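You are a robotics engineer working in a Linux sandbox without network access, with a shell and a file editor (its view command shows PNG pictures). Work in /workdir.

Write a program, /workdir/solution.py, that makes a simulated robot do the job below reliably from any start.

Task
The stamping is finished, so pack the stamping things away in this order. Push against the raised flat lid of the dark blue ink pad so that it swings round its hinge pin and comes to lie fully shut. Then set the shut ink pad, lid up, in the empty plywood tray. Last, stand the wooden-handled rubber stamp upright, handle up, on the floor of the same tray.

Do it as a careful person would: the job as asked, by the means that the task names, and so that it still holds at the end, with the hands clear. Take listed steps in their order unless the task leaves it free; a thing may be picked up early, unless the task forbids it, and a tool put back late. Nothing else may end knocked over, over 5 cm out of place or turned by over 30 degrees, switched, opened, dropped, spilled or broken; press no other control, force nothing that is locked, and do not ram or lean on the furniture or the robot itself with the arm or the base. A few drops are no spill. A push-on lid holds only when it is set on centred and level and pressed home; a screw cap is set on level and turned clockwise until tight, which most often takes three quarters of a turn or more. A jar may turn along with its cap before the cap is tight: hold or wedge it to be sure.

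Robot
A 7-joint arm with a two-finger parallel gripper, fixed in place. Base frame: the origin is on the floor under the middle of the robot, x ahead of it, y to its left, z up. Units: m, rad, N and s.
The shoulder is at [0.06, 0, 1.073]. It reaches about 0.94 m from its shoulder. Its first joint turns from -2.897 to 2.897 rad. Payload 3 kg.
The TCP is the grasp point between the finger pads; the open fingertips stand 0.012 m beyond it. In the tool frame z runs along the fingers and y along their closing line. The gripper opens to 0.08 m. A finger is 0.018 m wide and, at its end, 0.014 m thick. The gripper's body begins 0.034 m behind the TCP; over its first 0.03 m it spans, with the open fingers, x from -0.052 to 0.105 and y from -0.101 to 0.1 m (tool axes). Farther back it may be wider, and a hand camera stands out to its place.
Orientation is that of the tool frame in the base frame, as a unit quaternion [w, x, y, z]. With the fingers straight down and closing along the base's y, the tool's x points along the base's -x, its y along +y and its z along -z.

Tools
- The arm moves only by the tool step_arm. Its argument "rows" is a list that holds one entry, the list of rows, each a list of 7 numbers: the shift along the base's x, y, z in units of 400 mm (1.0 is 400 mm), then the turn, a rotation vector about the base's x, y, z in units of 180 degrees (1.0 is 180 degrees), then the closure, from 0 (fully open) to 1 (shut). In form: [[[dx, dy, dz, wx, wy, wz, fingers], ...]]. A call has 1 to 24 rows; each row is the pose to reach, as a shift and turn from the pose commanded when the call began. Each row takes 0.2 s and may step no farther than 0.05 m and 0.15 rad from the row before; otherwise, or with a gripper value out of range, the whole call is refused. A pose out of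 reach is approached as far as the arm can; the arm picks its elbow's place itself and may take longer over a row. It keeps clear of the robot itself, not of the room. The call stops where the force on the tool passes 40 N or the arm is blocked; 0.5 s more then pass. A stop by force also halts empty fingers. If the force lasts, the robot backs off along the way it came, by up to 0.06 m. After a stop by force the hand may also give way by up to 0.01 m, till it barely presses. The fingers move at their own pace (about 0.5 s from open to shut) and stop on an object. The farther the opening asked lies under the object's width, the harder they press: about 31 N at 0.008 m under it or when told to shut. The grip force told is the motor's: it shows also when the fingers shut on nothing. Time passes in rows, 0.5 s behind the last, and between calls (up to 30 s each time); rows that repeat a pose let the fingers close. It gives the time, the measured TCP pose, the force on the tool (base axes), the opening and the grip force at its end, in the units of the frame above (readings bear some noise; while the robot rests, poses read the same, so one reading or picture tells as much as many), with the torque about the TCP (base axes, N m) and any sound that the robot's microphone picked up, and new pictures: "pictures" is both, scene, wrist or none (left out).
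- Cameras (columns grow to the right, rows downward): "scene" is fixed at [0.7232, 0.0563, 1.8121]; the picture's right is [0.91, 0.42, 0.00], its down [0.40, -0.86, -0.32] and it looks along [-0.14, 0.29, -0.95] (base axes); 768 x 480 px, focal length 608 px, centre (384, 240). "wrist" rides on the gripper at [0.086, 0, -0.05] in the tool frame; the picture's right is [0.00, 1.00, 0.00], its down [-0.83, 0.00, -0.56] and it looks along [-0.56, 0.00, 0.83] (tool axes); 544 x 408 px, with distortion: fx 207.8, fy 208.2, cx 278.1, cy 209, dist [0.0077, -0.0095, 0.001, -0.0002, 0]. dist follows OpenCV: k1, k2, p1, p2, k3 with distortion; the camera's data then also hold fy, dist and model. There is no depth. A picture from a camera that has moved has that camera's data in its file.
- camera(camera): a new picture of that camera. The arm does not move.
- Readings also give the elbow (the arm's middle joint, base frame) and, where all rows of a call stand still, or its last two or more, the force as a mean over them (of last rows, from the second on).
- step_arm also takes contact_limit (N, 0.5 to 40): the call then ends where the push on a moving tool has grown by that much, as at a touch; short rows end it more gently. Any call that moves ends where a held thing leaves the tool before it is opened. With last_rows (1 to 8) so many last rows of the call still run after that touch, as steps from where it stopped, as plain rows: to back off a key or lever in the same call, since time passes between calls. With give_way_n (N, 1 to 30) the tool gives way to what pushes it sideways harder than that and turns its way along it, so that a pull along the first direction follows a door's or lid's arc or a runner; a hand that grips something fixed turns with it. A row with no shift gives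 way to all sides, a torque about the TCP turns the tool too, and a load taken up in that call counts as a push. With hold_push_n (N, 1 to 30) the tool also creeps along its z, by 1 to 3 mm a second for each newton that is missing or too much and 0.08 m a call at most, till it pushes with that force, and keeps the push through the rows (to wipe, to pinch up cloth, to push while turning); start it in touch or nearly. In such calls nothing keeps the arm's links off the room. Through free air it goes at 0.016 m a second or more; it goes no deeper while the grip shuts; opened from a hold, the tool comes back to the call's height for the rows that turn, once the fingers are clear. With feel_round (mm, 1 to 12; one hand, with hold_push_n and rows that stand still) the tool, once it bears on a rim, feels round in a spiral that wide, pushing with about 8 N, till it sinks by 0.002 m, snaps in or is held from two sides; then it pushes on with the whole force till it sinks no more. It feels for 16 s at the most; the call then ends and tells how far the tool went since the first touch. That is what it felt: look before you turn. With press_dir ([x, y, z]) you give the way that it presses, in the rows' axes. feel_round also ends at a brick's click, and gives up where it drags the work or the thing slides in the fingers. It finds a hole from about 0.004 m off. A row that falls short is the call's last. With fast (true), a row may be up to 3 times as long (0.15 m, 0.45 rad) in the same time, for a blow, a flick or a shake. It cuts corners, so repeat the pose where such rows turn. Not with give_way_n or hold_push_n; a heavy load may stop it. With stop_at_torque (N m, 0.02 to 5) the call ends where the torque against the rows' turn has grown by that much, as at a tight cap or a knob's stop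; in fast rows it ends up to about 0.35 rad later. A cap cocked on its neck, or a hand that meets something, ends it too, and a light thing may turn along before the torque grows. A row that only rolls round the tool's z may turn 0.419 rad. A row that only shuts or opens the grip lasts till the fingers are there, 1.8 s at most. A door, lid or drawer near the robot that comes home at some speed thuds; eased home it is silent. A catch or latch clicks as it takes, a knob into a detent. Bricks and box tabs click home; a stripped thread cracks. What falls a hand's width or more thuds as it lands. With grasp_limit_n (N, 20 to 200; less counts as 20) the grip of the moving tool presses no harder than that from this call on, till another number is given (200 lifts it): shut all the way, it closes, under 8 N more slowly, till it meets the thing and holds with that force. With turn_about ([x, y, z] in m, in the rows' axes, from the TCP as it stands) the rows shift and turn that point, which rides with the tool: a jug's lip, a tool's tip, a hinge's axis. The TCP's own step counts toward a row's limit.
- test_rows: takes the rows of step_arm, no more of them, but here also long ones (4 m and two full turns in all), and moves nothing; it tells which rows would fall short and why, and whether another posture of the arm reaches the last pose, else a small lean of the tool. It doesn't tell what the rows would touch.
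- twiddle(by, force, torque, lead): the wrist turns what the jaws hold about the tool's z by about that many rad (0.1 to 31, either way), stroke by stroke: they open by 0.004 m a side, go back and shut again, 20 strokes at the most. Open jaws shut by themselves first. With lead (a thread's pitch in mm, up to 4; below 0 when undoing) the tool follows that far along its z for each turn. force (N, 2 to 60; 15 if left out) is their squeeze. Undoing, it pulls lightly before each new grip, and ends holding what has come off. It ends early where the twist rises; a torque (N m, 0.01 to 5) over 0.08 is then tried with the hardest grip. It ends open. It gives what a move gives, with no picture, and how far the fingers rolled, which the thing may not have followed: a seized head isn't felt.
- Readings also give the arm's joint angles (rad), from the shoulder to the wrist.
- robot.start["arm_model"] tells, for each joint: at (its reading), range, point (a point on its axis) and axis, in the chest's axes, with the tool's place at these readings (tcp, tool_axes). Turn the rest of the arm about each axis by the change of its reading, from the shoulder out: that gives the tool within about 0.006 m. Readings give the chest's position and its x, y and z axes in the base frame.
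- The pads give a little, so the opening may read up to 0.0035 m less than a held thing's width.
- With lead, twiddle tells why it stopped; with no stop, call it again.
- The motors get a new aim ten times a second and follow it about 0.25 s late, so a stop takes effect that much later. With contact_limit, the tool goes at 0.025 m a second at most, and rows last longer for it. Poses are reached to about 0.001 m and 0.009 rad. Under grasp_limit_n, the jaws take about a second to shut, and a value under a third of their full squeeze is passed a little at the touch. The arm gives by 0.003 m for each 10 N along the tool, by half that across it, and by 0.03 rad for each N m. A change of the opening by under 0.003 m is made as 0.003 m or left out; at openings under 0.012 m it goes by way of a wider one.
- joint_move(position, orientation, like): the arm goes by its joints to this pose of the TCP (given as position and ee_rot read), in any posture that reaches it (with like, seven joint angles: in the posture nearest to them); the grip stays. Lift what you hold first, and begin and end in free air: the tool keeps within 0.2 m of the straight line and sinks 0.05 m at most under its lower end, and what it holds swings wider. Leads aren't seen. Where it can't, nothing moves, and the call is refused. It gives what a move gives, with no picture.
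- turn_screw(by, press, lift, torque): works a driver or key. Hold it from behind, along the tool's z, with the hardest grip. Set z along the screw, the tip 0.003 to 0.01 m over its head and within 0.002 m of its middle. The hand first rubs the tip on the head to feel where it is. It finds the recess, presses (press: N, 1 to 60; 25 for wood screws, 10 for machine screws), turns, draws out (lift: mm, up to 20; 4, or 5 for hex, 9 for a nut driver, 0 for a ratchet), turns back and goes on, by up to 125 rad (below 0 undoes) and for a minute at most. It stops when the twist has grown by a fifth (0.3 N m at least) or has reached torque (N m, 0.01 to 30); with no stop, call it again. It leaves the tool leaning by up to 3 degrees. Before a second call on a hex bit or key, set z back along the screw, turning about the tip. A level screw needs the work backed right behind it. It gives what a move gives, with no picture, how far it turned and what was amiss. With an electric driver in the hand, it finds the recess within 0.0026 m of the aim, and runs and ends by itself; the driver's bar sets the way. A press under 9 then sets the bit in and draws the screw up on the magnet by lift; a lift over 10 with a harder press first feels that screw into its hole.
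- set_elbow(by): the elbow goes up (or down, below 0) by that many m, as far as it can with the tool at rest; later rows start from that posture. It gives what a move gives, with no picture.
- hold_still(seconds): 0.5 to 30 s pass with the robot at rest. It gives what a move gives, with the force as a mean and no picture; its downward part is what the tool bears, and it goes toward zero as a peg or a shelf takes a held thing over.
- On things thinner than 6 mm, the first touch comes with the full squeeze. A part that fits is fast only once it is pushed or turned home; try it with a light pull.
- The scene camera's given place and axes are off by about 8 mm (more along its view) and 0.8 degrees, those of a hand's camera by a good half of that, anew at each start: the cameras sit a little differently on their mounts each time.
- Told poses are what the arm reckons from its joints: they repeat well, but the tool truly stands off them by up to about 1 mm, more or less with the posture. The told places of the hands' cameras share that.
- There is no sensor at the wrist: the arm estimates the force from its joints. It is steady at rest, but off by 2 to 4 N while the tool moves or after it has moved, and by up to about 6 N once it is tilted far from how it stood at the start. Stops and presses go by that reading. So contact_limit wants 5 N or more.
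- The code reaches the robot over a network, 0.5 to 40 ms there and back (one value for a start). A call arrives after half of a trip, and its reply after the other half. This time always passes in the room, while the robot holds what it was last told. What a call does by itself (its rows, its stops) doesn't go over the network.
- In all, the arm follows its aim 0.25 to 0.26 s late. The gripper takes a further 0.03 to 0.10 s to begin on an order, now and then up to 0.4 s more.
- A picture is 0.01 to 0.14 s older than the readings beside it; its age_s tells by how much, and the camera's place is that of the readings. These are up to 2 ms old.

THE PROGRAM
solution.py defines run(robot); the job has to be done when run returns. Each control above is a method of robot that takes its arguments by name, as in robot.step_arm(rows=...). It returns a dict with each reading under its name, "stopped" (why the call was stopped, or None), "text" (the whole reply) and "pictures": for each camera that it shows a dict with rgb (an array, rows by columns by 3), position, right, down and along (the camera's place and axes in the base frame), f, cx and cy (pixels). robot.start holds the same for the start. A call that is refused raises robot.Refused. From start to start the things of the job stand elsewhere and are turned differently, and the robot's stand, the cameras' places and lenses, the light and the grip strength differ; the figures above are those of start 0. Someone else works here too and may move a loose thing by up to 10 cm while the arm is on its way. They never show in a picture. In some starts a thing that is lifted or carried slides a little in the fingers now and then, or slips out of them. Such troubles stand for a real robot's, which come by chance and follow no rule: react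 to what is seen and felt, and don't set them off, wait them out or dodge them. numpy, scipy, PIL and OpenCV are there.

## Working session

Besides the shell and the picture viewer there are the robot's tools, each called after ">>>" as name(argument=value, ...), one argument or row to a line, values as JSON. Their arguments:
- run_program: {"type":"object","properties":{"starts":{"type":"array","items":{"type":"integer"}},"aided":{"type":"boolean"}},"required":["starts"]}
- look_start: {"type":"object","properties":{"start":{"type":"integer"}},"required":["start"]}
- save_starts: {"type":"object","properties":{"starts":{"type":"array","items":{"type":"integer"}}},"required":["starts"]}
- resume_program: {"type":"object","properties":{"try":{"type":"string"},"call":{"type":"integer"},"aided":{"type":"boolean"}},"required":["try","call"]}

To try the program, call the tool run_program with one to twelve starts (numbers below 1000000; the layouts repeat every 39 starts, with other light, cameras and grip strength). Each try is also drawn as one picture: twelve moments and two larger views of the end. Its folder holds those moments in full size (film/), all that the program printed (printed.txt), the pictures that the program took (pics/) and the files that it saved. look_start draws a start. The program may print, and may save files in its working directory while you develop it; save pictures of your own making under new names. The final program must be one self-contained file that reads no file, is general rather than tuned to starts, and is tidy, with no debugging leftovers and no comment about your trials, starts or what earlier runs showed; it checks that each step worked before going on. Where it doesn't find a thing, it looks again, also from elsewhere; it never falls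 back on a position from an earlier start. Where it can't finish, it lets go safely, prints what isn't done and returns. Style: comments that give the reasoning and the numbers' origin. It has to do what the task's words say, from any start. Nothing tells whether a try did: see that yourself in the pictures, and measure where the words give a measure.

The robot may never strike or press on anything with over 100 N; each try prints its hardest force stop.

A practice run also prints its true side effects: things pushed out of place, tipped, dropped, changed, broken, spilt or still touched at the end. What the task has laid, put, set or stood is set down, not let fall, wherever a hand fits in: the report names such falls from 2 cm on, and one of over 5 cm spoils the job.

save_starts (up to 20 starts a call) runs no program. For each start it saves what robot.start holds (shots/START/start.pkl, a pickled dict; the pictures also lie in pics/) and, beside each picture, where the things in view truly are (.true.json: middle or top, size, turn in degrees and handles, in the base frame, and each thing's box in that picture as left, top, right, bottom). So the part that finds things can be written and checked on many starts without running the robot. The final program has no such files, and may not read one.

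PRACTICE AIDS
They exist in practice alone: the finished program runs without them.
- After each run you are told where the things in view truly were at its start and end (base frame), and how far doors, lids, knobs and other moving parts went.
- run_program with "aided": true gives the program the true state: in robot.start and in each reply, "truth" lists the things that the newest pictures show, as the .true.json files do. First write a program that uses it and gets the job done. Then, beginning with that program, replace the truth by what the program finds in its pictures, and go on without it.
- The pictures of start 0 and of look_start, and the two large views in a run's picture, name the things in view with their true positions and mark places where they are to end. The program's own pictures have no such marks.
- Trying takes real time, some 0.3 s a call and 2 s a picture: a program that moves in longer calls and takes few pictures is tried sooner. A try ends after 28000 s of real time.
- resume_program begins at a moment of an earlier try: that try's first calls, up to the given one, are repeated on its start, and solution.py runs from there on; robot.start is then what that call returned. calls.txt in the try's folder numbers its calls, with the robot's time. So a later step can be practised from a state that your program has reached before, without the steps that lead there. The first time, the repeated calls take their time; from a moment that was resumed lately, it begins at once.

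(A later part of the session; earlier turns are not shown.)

View /workdir/m0.png

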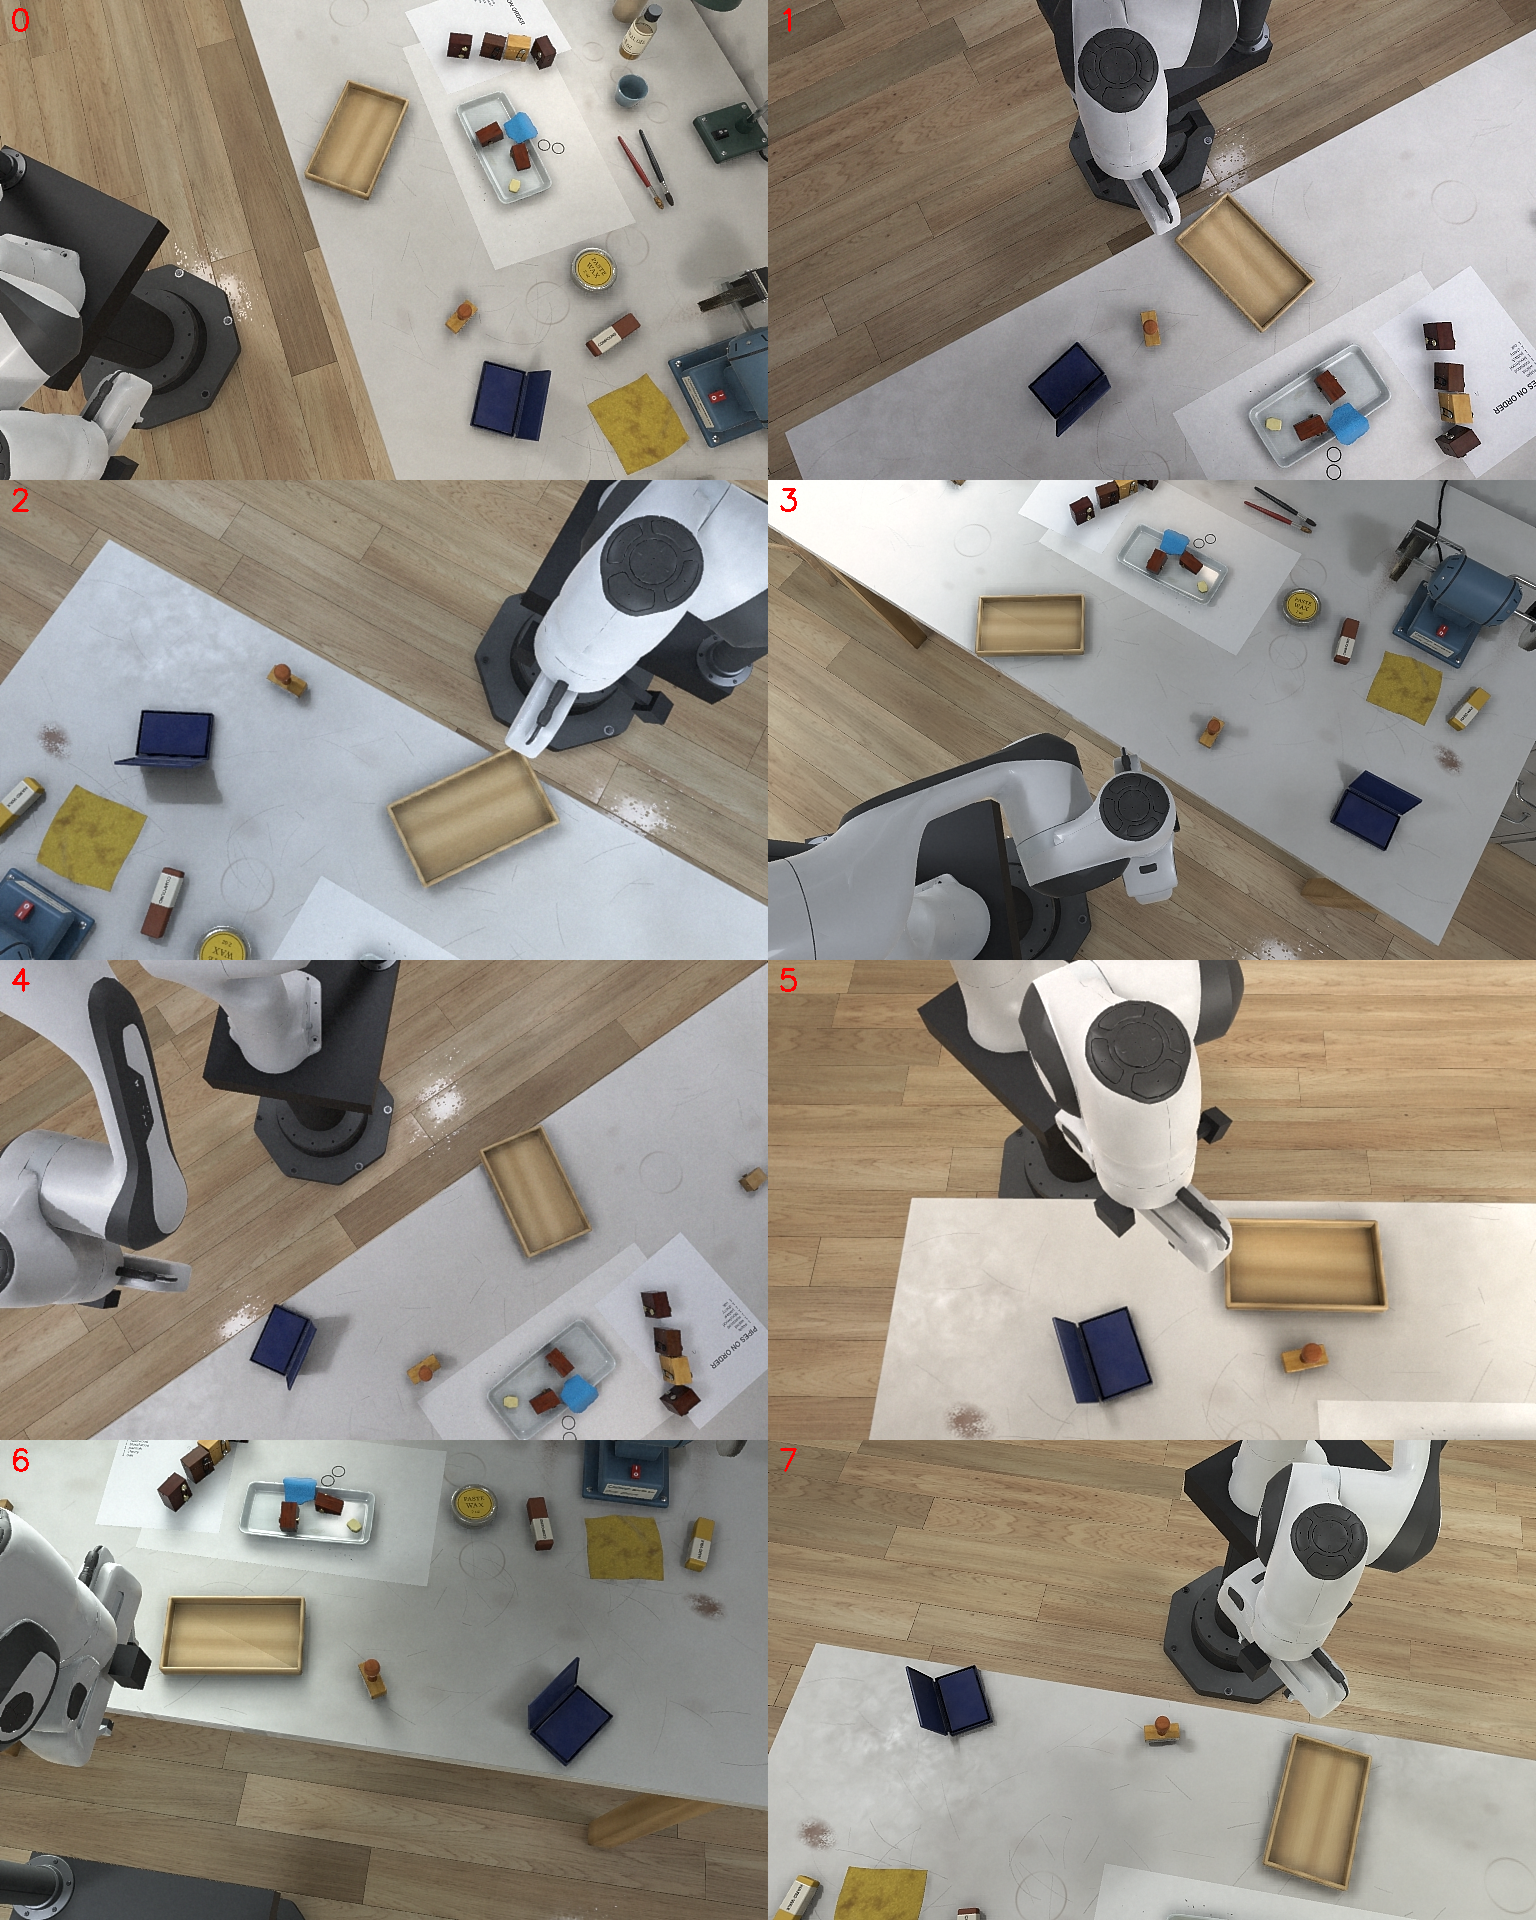

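View /workdir/m1.png

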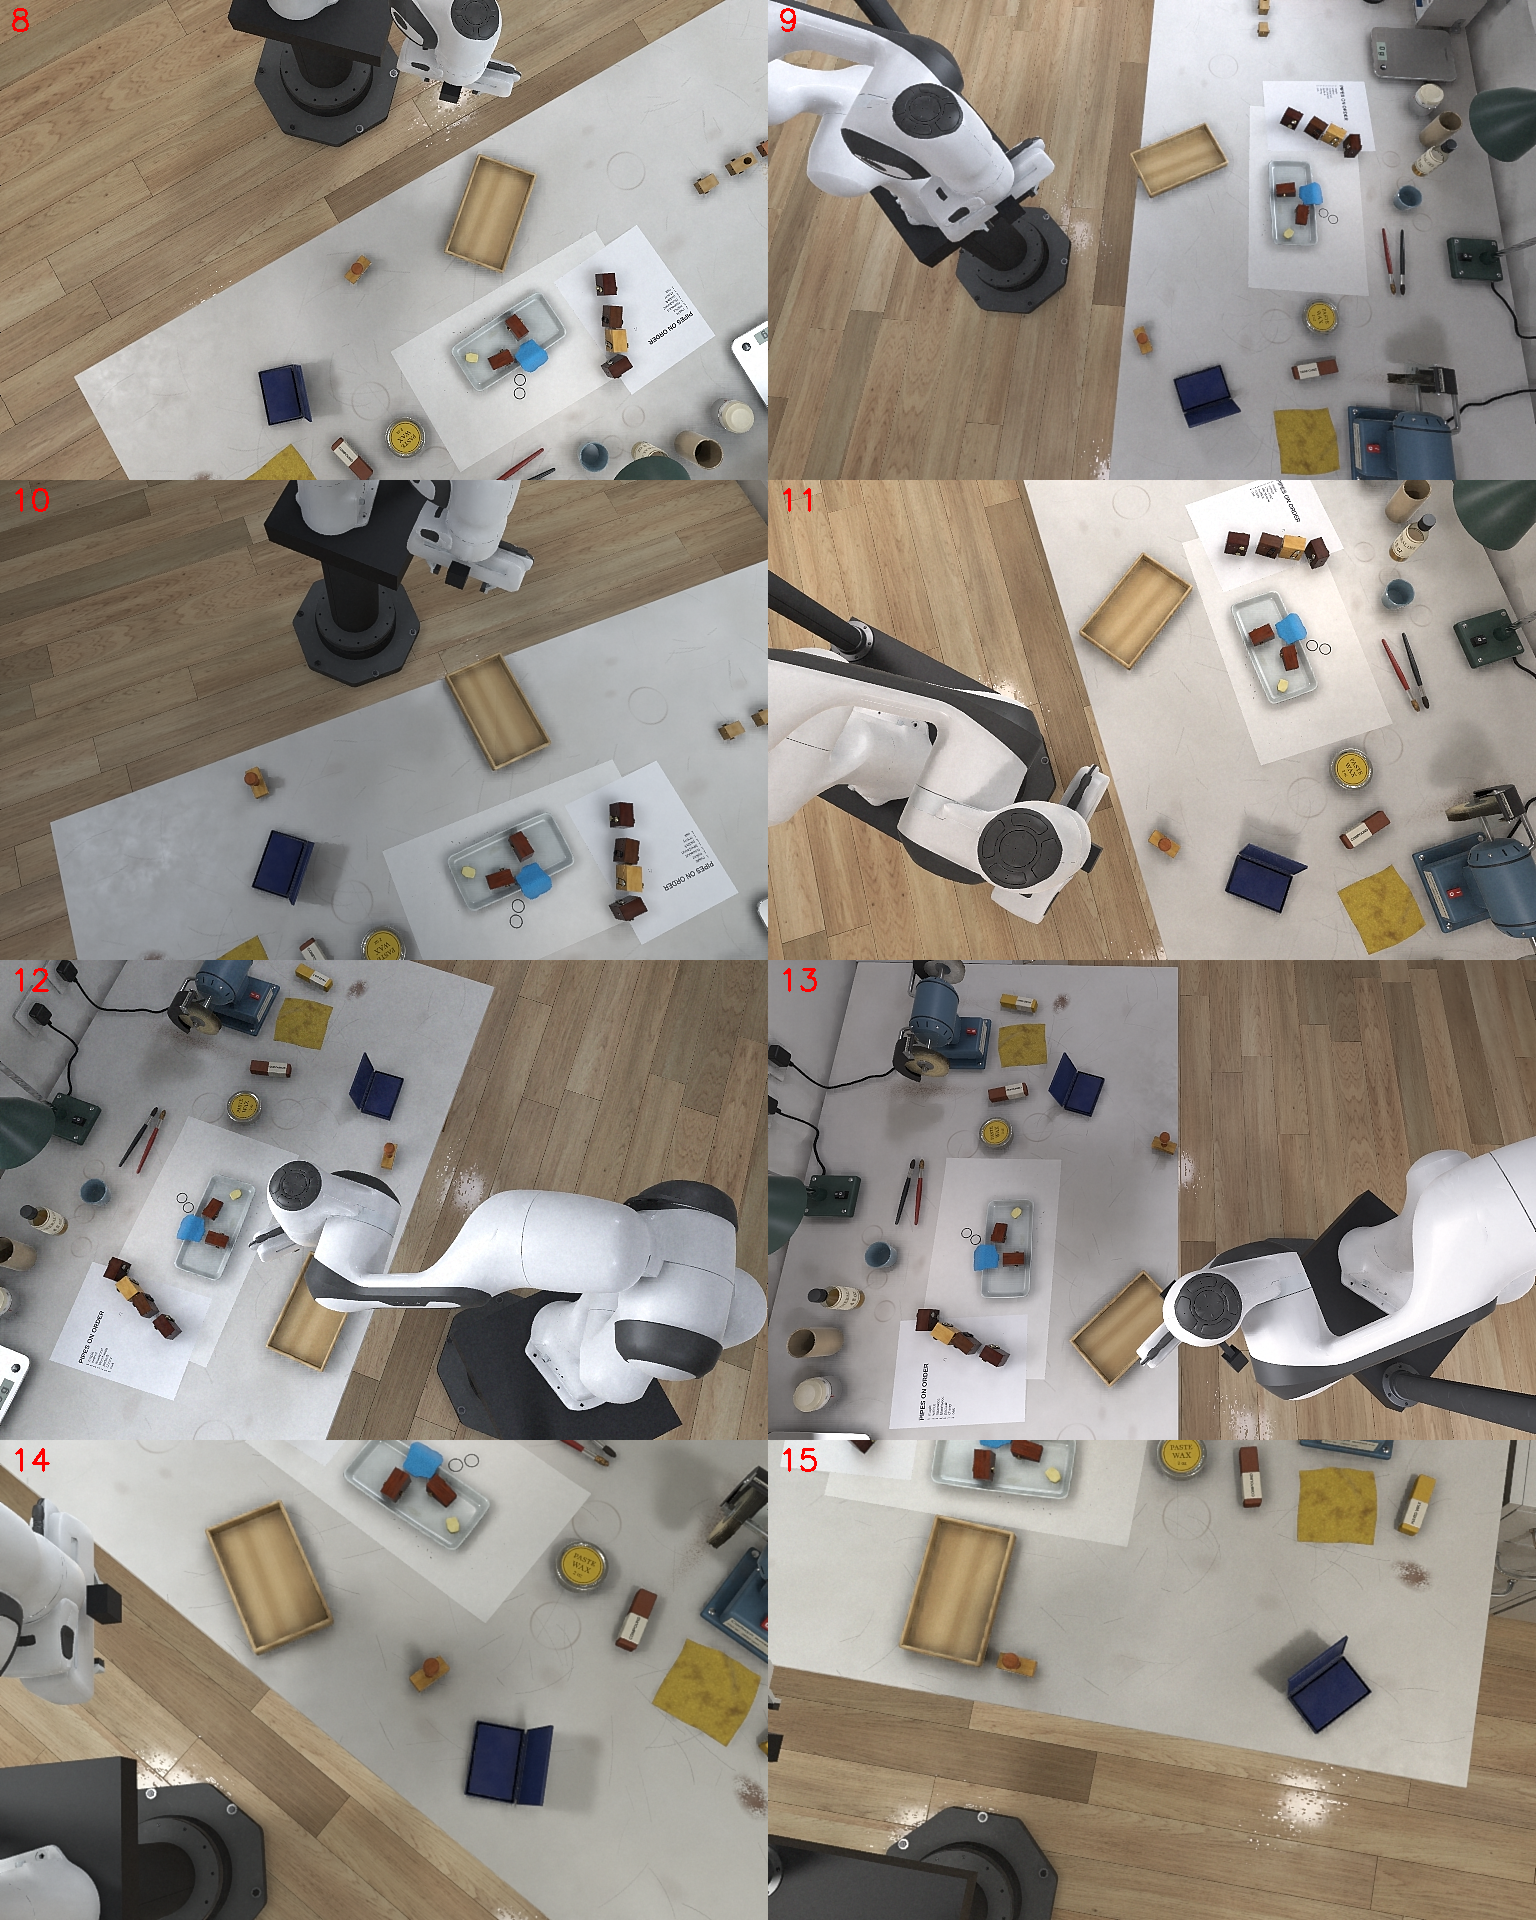

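View /workdir/m2.png

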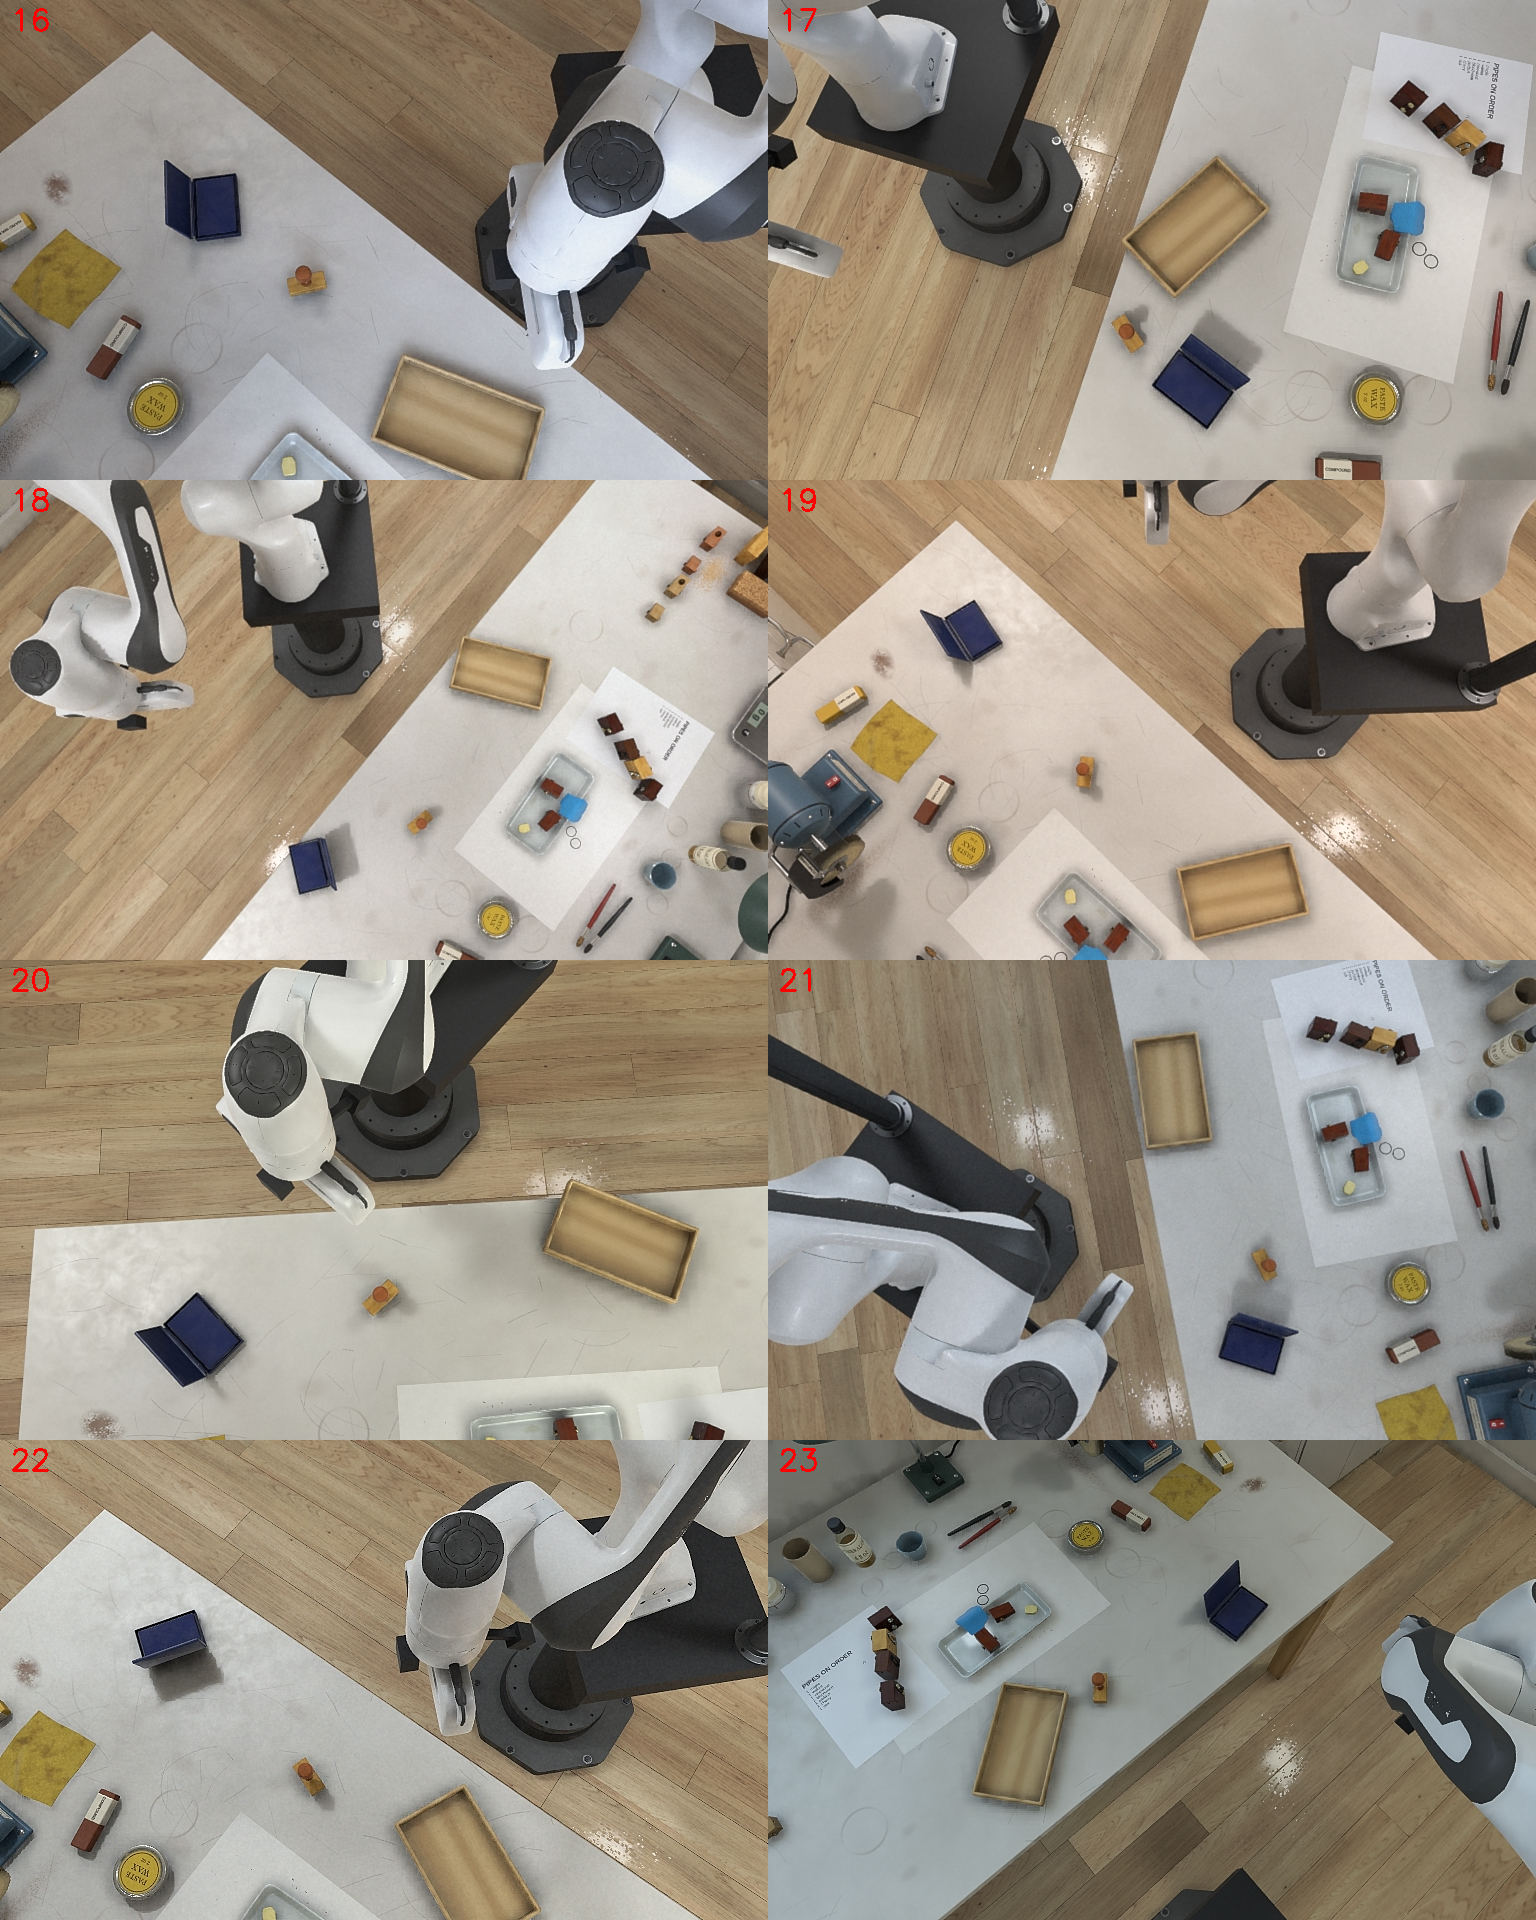

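View /workdir/m3.png

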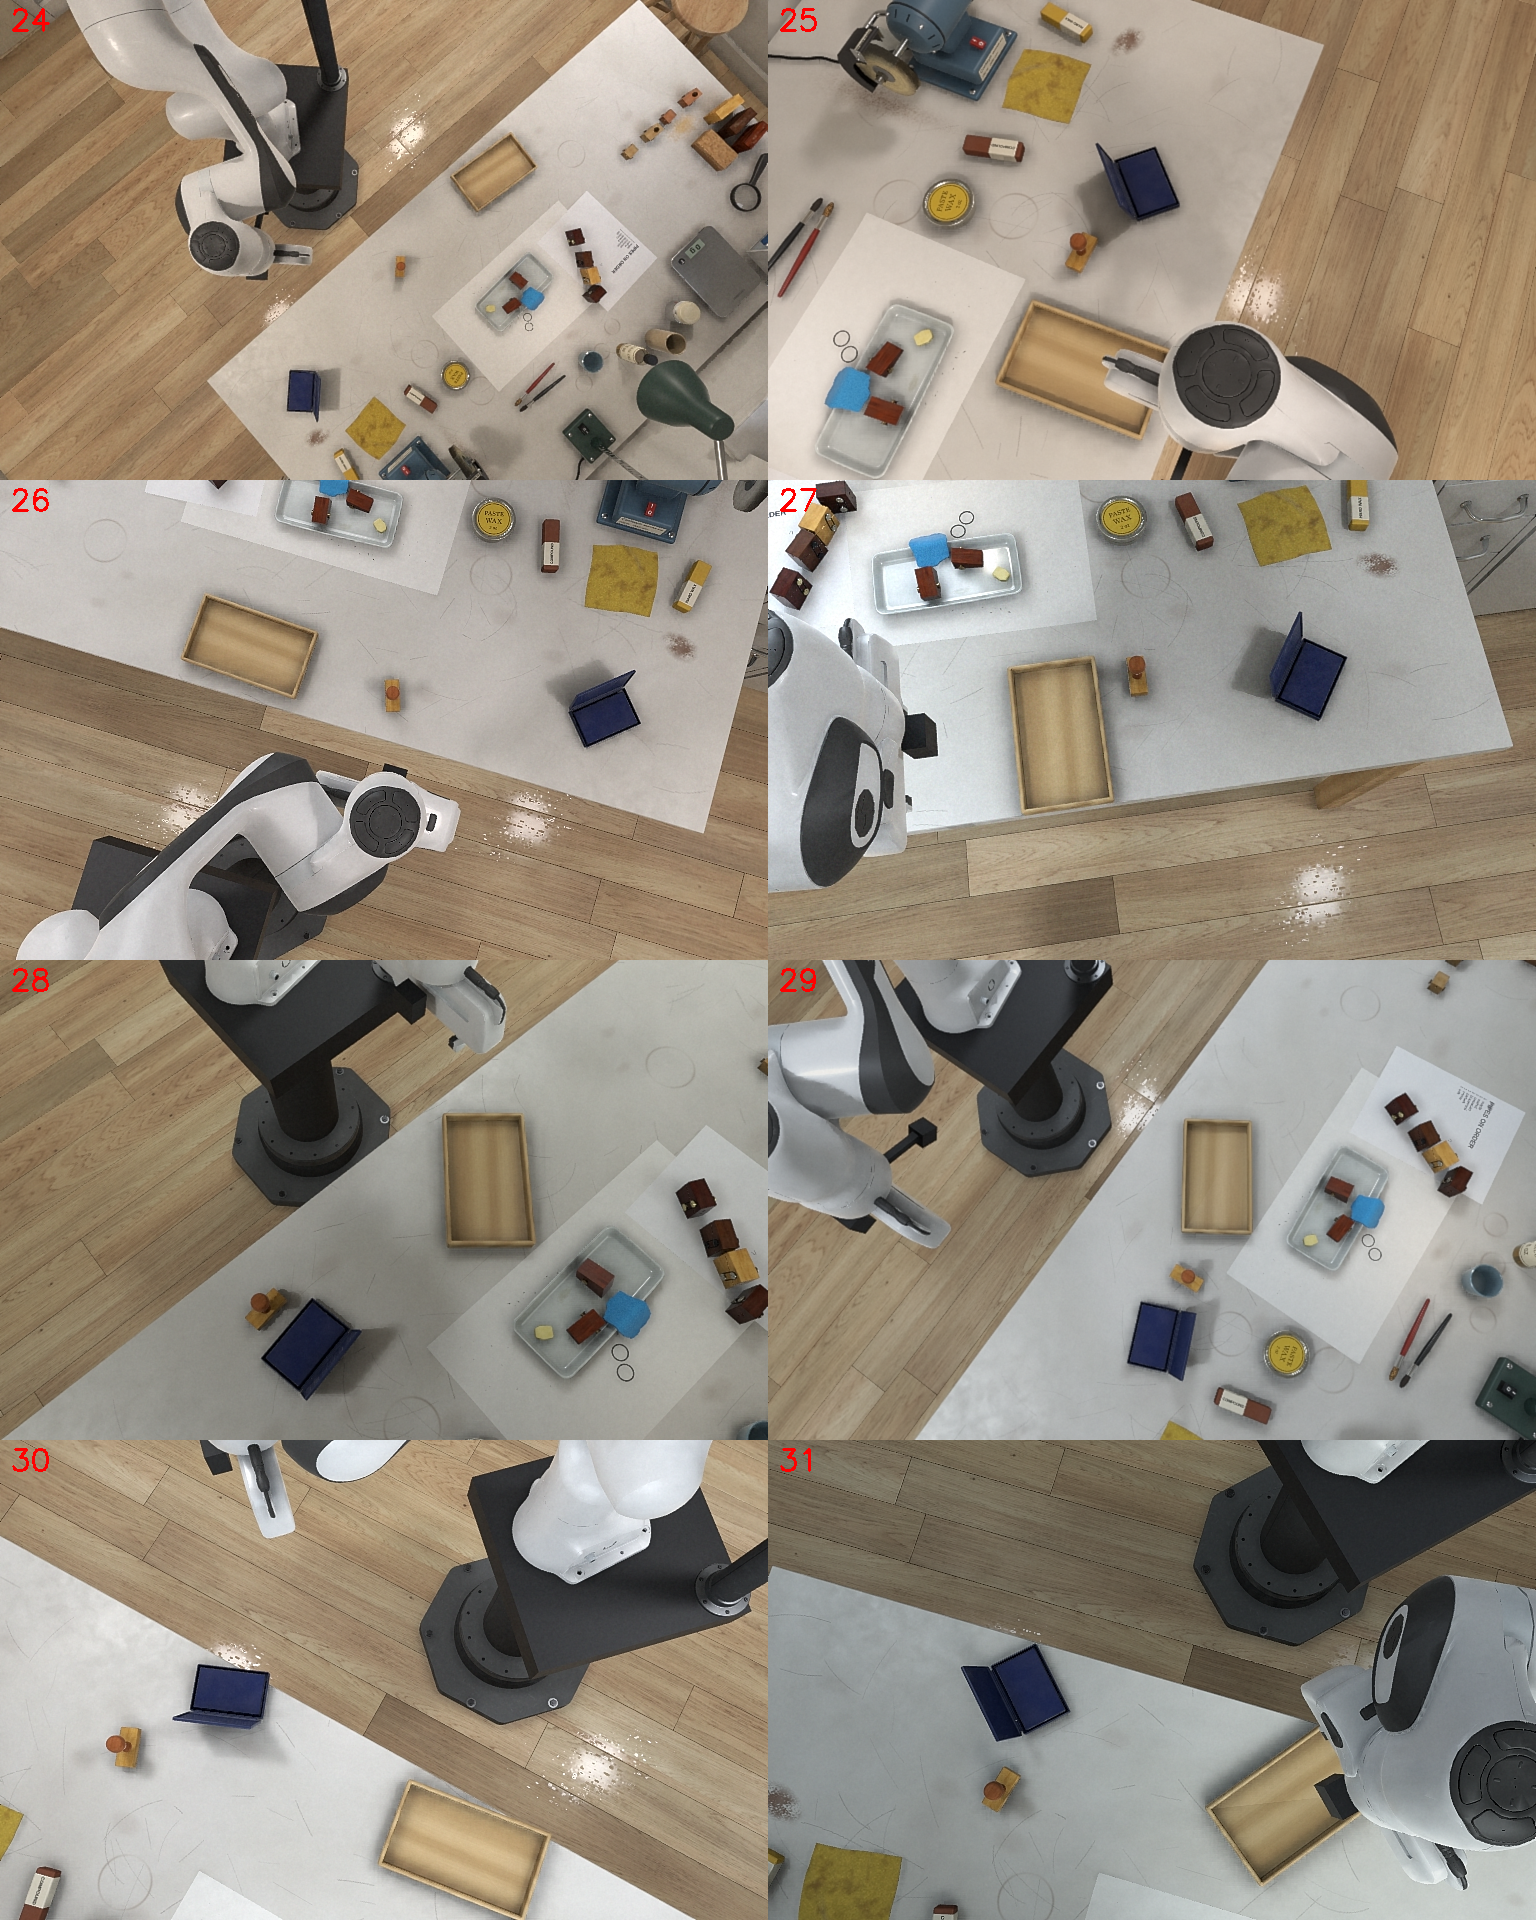

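View /workdir/m4.png

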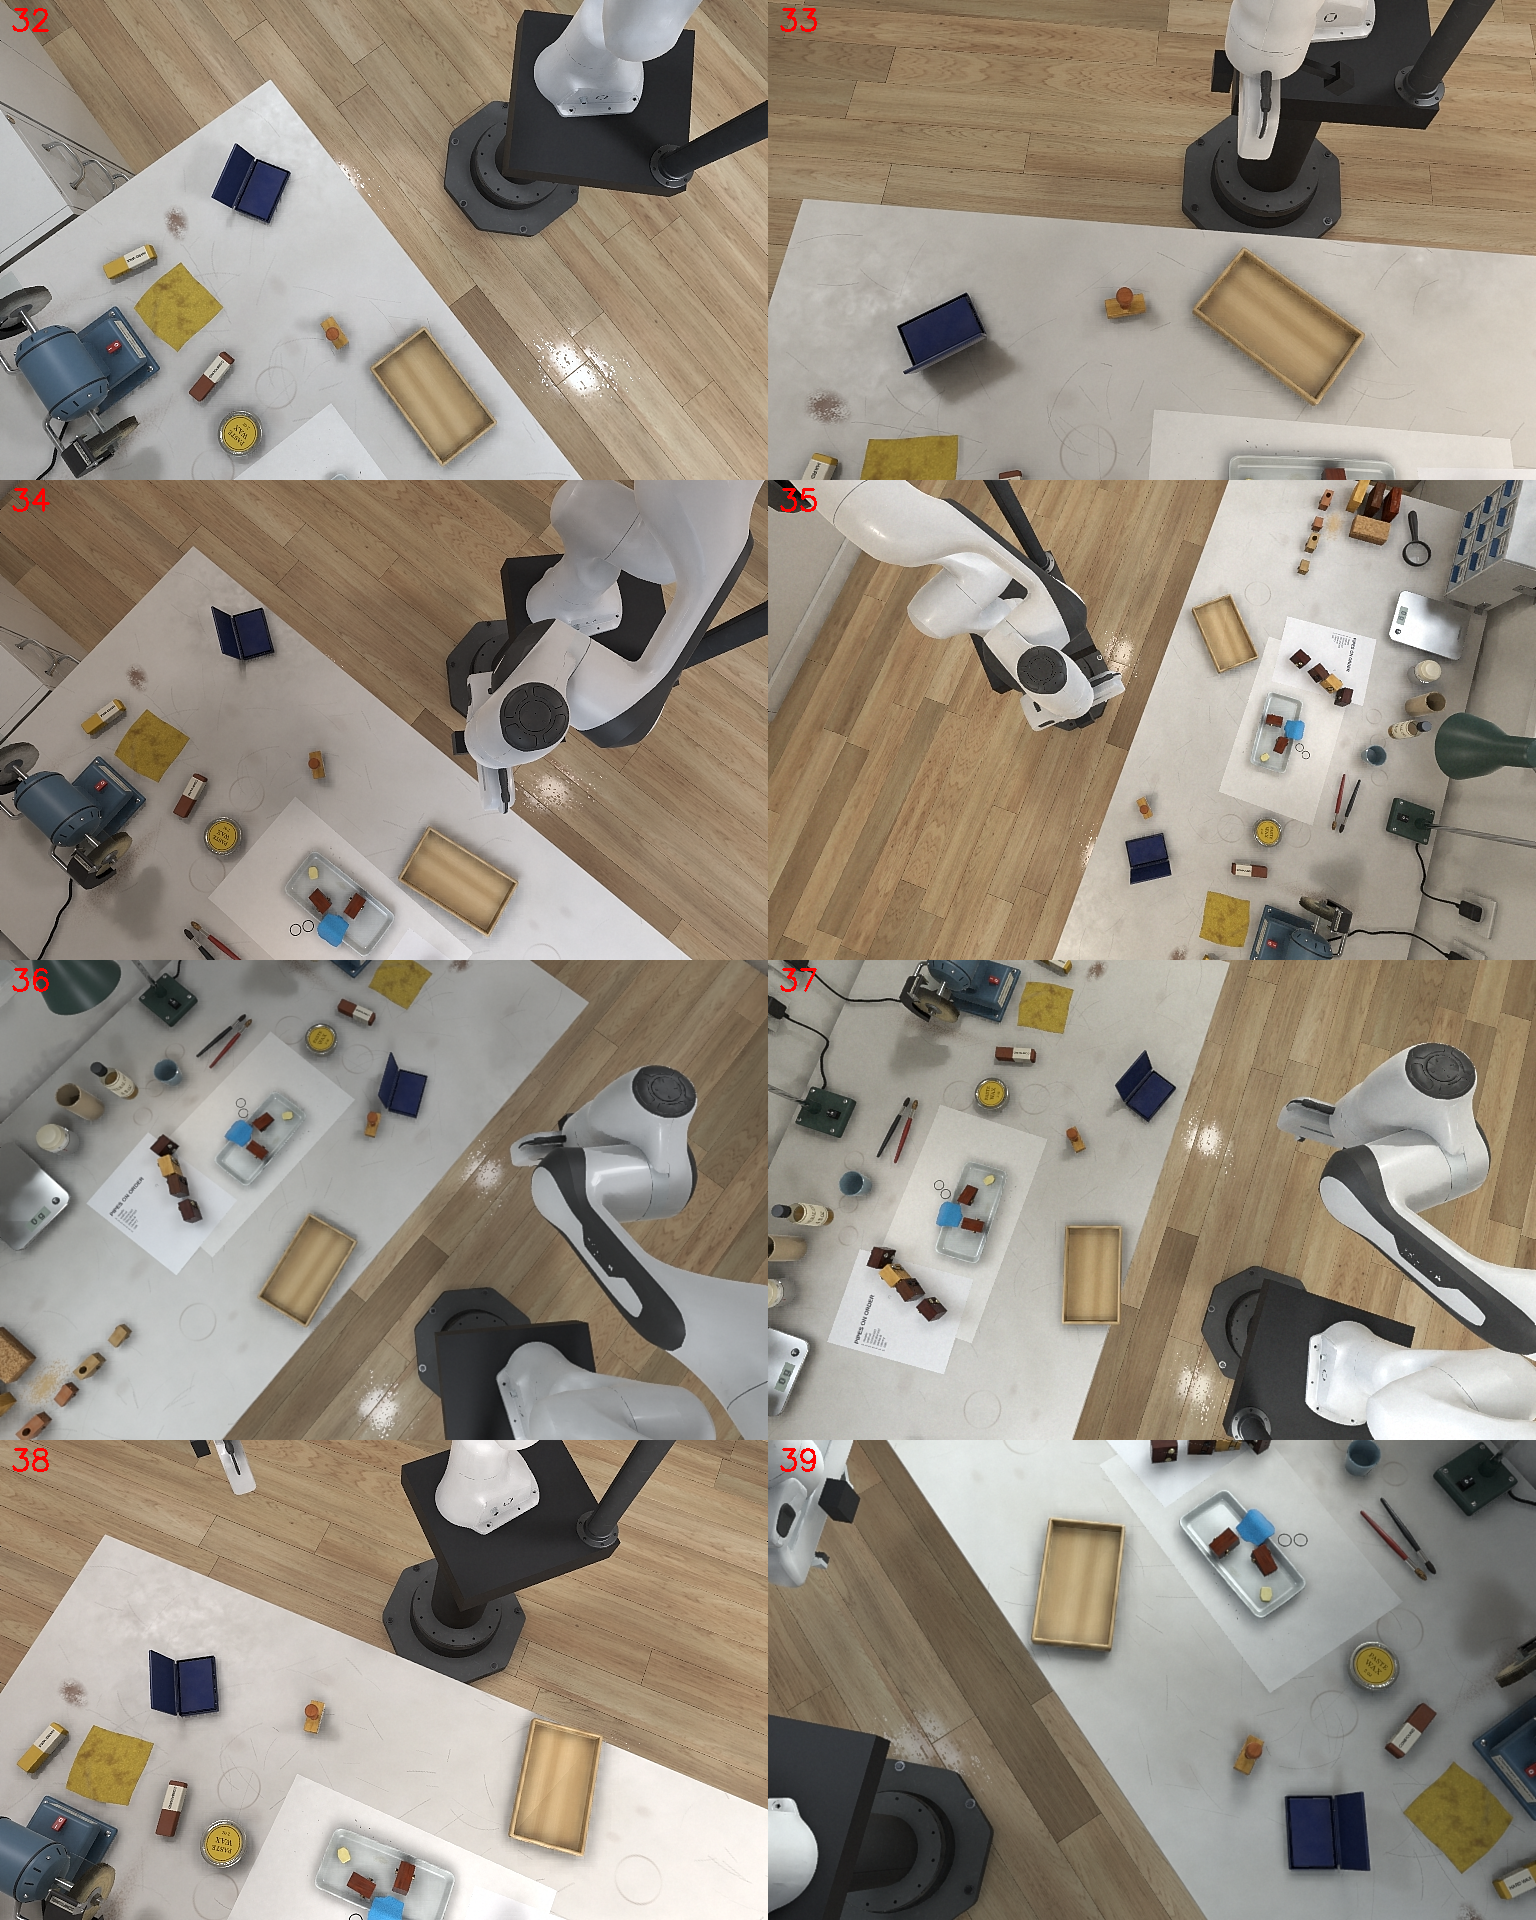

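```bash
cd /workdir; cat > tr.py <<'E'
import pickle,json,numpy as np
def load(i):
    s=pickle.load(open(f'/workdir/shots/{i}/start.pkl','rb'))
    t=json.load(open(f'/workdir/shots/{i}/pics/000_scene.true.json'))['things']
    d={}
    for x in t:
        n=x['name']
        if n=='ink pad': d['pad']=x
        if n=='lid of the ink pad': d['lid']=x
        if n=='rubber stamp': d['stamp']=x
        if n=='plywood tray' and 'top' in x: d['tray']=x
    return s,d
E
python3 -c "
from tr import *
import cv2
S=np.array([.06,0])
w=lambda a:(a+180)%360-180
for i in range(39):
    s,d=load(i)
    p=np.array(d['pad']['centre'][:2]);h=np.array(d['lid']['pivot'][:2])-p
    az=np.degrees(np.arctan2(*(p-S)[::-1])); ha=np.degrees(np.arctan2(h[1],h[0]))
    st=np.array(d['stamp']['centre'][:2]);t=np.array(d['tray']['top'][:2])
    taz=np.degrees(np.arctan2(*(t-S)[::-1]))
    print(i,'pad r %.3f az %.0f hinge rel %.0f | lidtop r %.3f| stamp r %.3f d_pad %.3f d_tray %.3f| tray r %.3f az %.0f rel %.0f | q7 %.2f'%(np.linalg.norm(p-S),az,w(ha-az),np.linalg.norm(np.array(d['lid']['handles'][0][:2])-S),np.linalg.norm(st-S),np.linalg.norm(st-p),np.linalg.norm(st-t),np.linalg.norm(t-S),taz,(d['tray']['yaw']-taz+90)%180-90,s['joint angles'][6]),np.round(s['ee_rot'],2))
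ims=[]
for i in [2,6,14,15,16,20,25,27,28,30,31,33]:
    s,d=load(i);im=s['pictures']['scene']['rgb'][:,:,::-1]
    im=cv2.copyMakeBorder(im,80,80,80,80,0)
    b=d['pad']['box'];l=d['lid']['box'];cx=(min(b[0],l[0])+max(b[2],l[2]))//2+80;cy=(min(b[1],l[1])+max(b[3],l[3]))//2+80
    a=cv2.resize(im[cy-65:cy+65,cx-65:cx+65],(390,390),interpolation=cv2.INTER_CUBIC)
    a=(255*(a/255.)**0.6).astype(np.uint8)
    ims.append(a)
cv2.imwrite('z.png',np.vstack([np.hstack(ims[k:k+4]) for k in range(0,12,4)]))
"
```

```text
0 pad r 0.826 az 13 hinge rel -4 | lidtop r 0.882| stamp r 0.748 d_pad 0.150 d_tray 0.392| tray r 0.639 az 54 rel 41 | q7 -0.24 [ 0. -0.  1. -0.]
1 pad r 0.708 az 57 hinge rel 48 | lidtop r 0.748| stamp r 0.625 d_pad 0.165 d_tray 0.200| tray r 0.561 az 88 rel 16 | q7 1.22 [0. 0. 1. 0.]
2 pad r 0.844 az 57 hinge rel 60 | lidtop r 0.873| stamp r 0.655 d_pad 0.189 d_tray 0.345| tray r 0.589 az 89 rel -34 | q7 1.45 [0. 0. 1. 0.]
3 pad r 0.793 az 2 hinge rel 47 | lidtop r 0.834| stamp r 0.603 d_pad 0.330 d_tray 0.433| tray r 0.600 az 66 rel -77 | q7 0.18 [0. 0. 1. 0.]
4 pad r 0.590 az 13 hinge rel 63 | lidtop r 0.618| stamp r 0.703 d_pad 0.265 d_tray 0.387| tray r 0.593 az 68 rel -35 | q7 -0.06 [0. 0. 1. 0.]
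5 pad r 0.612 az 65 hinge rel -89 | lidtop r 0.615| stamp r 0.743 d_pad 0.255 d_tray 0.132| tray r 0.651 az 91 rel 44 | q7 1.29 [0. 0. 1. 0.]
6 pad r 0.723 az 46 hinge rel 97 | lidtop r 0.718| stamp r 0.578 d_pad 0.311 d_tray 0.233| tray r 0.587 az 94 rel -86 | q7 1.40 [0. 0. 1. 0.]
7 pad r 0.729 az 5 hinge rel -20 | lidtop r 0.783| stamp r 0.575 d_pad 0.346 d_tray 0.279| tray r 0.660 az 58 rel -21 | q7 0.81 [0. 0. 1. 0.]
8 pad r 0.873 az 13 hinge rel 103 | lidtop r 0.862| stamp r 0.633 d_pad 0.297 d_tray 0.301| tray r 0.649 az 54 rel -59 | q7 1.06 [ 0. -0.  1.  0.]
9 pad r 0.795 az 14 hinge rel -39 | lidtop r 0.841| stamp r 0.630 d_pad 0.166 d_tray 0.463| tray r 0.617 az 59 rel 15 | q7 0.58 [0. 0. 1. 0.]
10 pad r 0.818 az 19 hinge rel 77 | lidtop r 0.832| stamp r 0.674 d_pad 0.163 d_tray 0.506| tray r 0.623 az 59 rel -10 | q7 1.09 [ 0. -0.  1.  0.]
11 pad r 0.740 az 10 hinge rel 87 | lidtop r 0.746| stamp r 0.550 d_pad 0.191 d_tray 0.471| tray r 0.565 az 61 rel 20 | q7 0.12 [0. 0. 1. 0.]
12 pad r 0.673 az 11 hinge rel 37 | lidtop r 0.720| stamp r 0.542 d_pad 0.156 d_tray 0.378| tray r 0.530 az 60 rel 72 | q7 0.85 [0. 0. 1. 0.]
13 pad r 0.796 az 15 hinge rel 15 | lidtop r 0.852| stamp r 0.548 d_pad 0.249 d_tray 0.432| tray r 0.583 az 62 rel 28 | q7 1.10 [ 0. -0.  1.  0.]
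14 pad r 0.678 az 13 hinge rel -29 | lidtop r 0.728| stamp r 0.648 d_pad 0.162 d_tray 0.293| tray r 0.585 az 53 rel 55 | q7 1.07 [ 0. -0.  1. -0.]
15 pad r 0.851 az 44 hinge rel 92 | lidtop r 0.850| stamp r 0.569 d_pad 0.489 d_tray 0.152| tray r 0.656 az 89 rel -2 | q7 1.69 [0. 0. 1. 0.]
16 pad r 0.739 az 12 hinge rel -7 | lidtop r 0.796| stamp r 0.648 d_pad 0.204 d_tray 0.308| tray r 0.636 az 55 rel -80 | q7 0.92 [0. 0. 1. 0.]
17 pad r 0.741 az 63 hinge rel 97 | lidtop r 0.736| stamp r 0.607 d_pad 0.134 d_tray 0.212| tray r 0.595 az 82 rel 68 | q7 0.45 [0. 0. 1. 0.]
18 pad r 0.714 az -0 hinge rel 100 | lidtop r 0.707| stamp r 0.691 d_pad 0.268 d_tray 0.400| tray r 0.578 az 57 rel 12 | q7 -0.36 [0. 0. 1. 0.]
19 pad r 0.807 az 3 hinge rel 29 | lidtop r 0.858| stamp r 0.667 d_pad 0.372 d_tray 0.367| tray r 0.632 az 62 rel -51 | q7 -0.13 [-0.  0.  1.  0.]
20 pad r 0.713 az 18 hinge rel -21 | lidtop r 0.768| stamp r 0.598 d_pad 0.286 d_tray 0.398| tray r 0.634 az 79 rel 30 | q7 0.53 [0. 0. 1. 0.]
21 pad r 0.652 az 18 hinge rel 88 | lidtop r 0.656| stamp r 0.652 d_pad 0.156 d_tray 0.381| tray r 0.570 az 67 rel 65 | q7 0.27 [-0.  0.  1. -0.]
22 pad r 0.807 az 0 hinge rel 102 | lidtop r 0.796| stamp r 0.661 d_pad 0.353 d_tray 0.284| tray r 0.597 az 51 rel 59 | q7 0.53 [0. 0. 1. 0.]
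23 pad r 0.734 az 53 hinge rel 47 | lidtop r 0.775| stamp r 0.648 d_pad 0.330 d_tray 0.179| tray r 0.650 az 95 rel -54 | q7 0.47 [0. 0. 1. 0.]
24 pad r 0.704 az 13 hinge rel 79 | lidtop r 0.718| stamp r 0.522 d_pad 0.438 d_tray 0.385| tray r 0.661 az 87 rel 43 | q7 0.41 [0. 0. 1. 0.]
25 pad r 0.834 az 60 hinge rel 74 | lidtop r 0.851| stamp r 0.811 d_pad 0.152 d_tray 0.174| tray r 0.694 az 80 rel 13 | q7 1.38 [ 0.  0.  1. -0.]
26 pad r 0.850 az -47 hinge rel 86 | lidtop r 0.855| stamp r 0.564 d_pad 0.388 d_tray 0.275| tray r 0.526 az 4 rel 83 | q7 -0.67 [ 0. -0.  1. -0.]
27 pad r 0.847 az 48 hinge rel 98 | lidtop r 0.841| stamp r 0.737 d_pad 0.261 d_tray 0.143| tray r 0.626 az 73 rel 17 | q7 1.49 [-0.  0.  1.  0.]
28 pad r 0.697 az 62 hinge rel 40 | lidtop r 0.742| stamp r 0.637 d_pad 0.078 d_tray 0.386| tray r 0.597 az 94 rel -45 | q7 1.47 [0. 0. 1. 0.]
29 pad r 0.799 az 66 hinge rel 45 | lidtop r 0.840| stamp r 0.749 d_pad 0.118 d_tray 0.201| tray r 0.660 az 89 rel -56 | q7 0.74 [0. 0. 1. 0.]
30 pad r 0.583 az 12 hinge rel 55 | lidtop r 0.618| stamp r 0.751 d_pad 0.168 d_tray 0.516| tray r 0.529 az 56 rel 87 | q7 -0.10 [0. 0. 1. 0.]
31 pad r 0.619 az 12 hinge rel -13 | lidtop r 0.674| stamp r 0.741 d_pad 0.144 d_tray 0.410| tray r 0.564 az 51 rel -45 | q7 0.88 [0. 0. 1. 0.]
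32 pad r 0.670 az 30 hinge rel -44 | lidtop r 0.713| stamp r 0.710 d_pad 0.311 d_tray 0.215| tray r 0.705 az 73 rel 61 | q7 -0.05 [-0.  0.  1.  0.]
33 pad r 0.864 az 53 hinge rel 71 | lidtop r 0.886| stamp r 0.681 d_pad 0.270 d_tray 0.226| tray r 0.639 az 87 rel 59 | q7 1.30 [0. 0. 1. 0.]
34 pad r 0.717 az 1 hinge rel 10 | lidtop r 0.774| stamp r 0.674 d_pad 0.341 d_tray 0.389| tray r 0.673 az 63 rel 81 | q7 0.90 [-0.  0.  1.  0.]
35 pad r 0.742 az 8 hinge rel -21 | lidtop r 0.796| stamp r 0.643 d_pad 0.118 d_tray 0.576| tray r 0.644 az 66 rel -70 | q7 0.36 [0. 0. 1. 0.]
36 pad r 0.718 az 19 hinge rel 52 | lidtop r 0.754| stamp r 0.685 d_pad 0.117 d_tray 0.371| tray r 0.567 az 61 rel 84 | q7 0.00 [ 0. -0.  1.  0.]
37 pad r 0.760 az 55 hinge rel 15 | lidtop r 0.815| stamp r 0.805 d_pad 0.210 d_tray 0.320| tray r 0.614 az 91 rel -73 | q7 0.67 [0. 0. 1. 0.]
38 pad r 0.689 az 17 hinge rel -29 | lidtop r 0.740| stamp r 0.582 d_pad 0.235 d_tray 0.457| tray r 0.631 az 80 rel -26 | q7 -0.09 [0. 0. 1. 0.]
```

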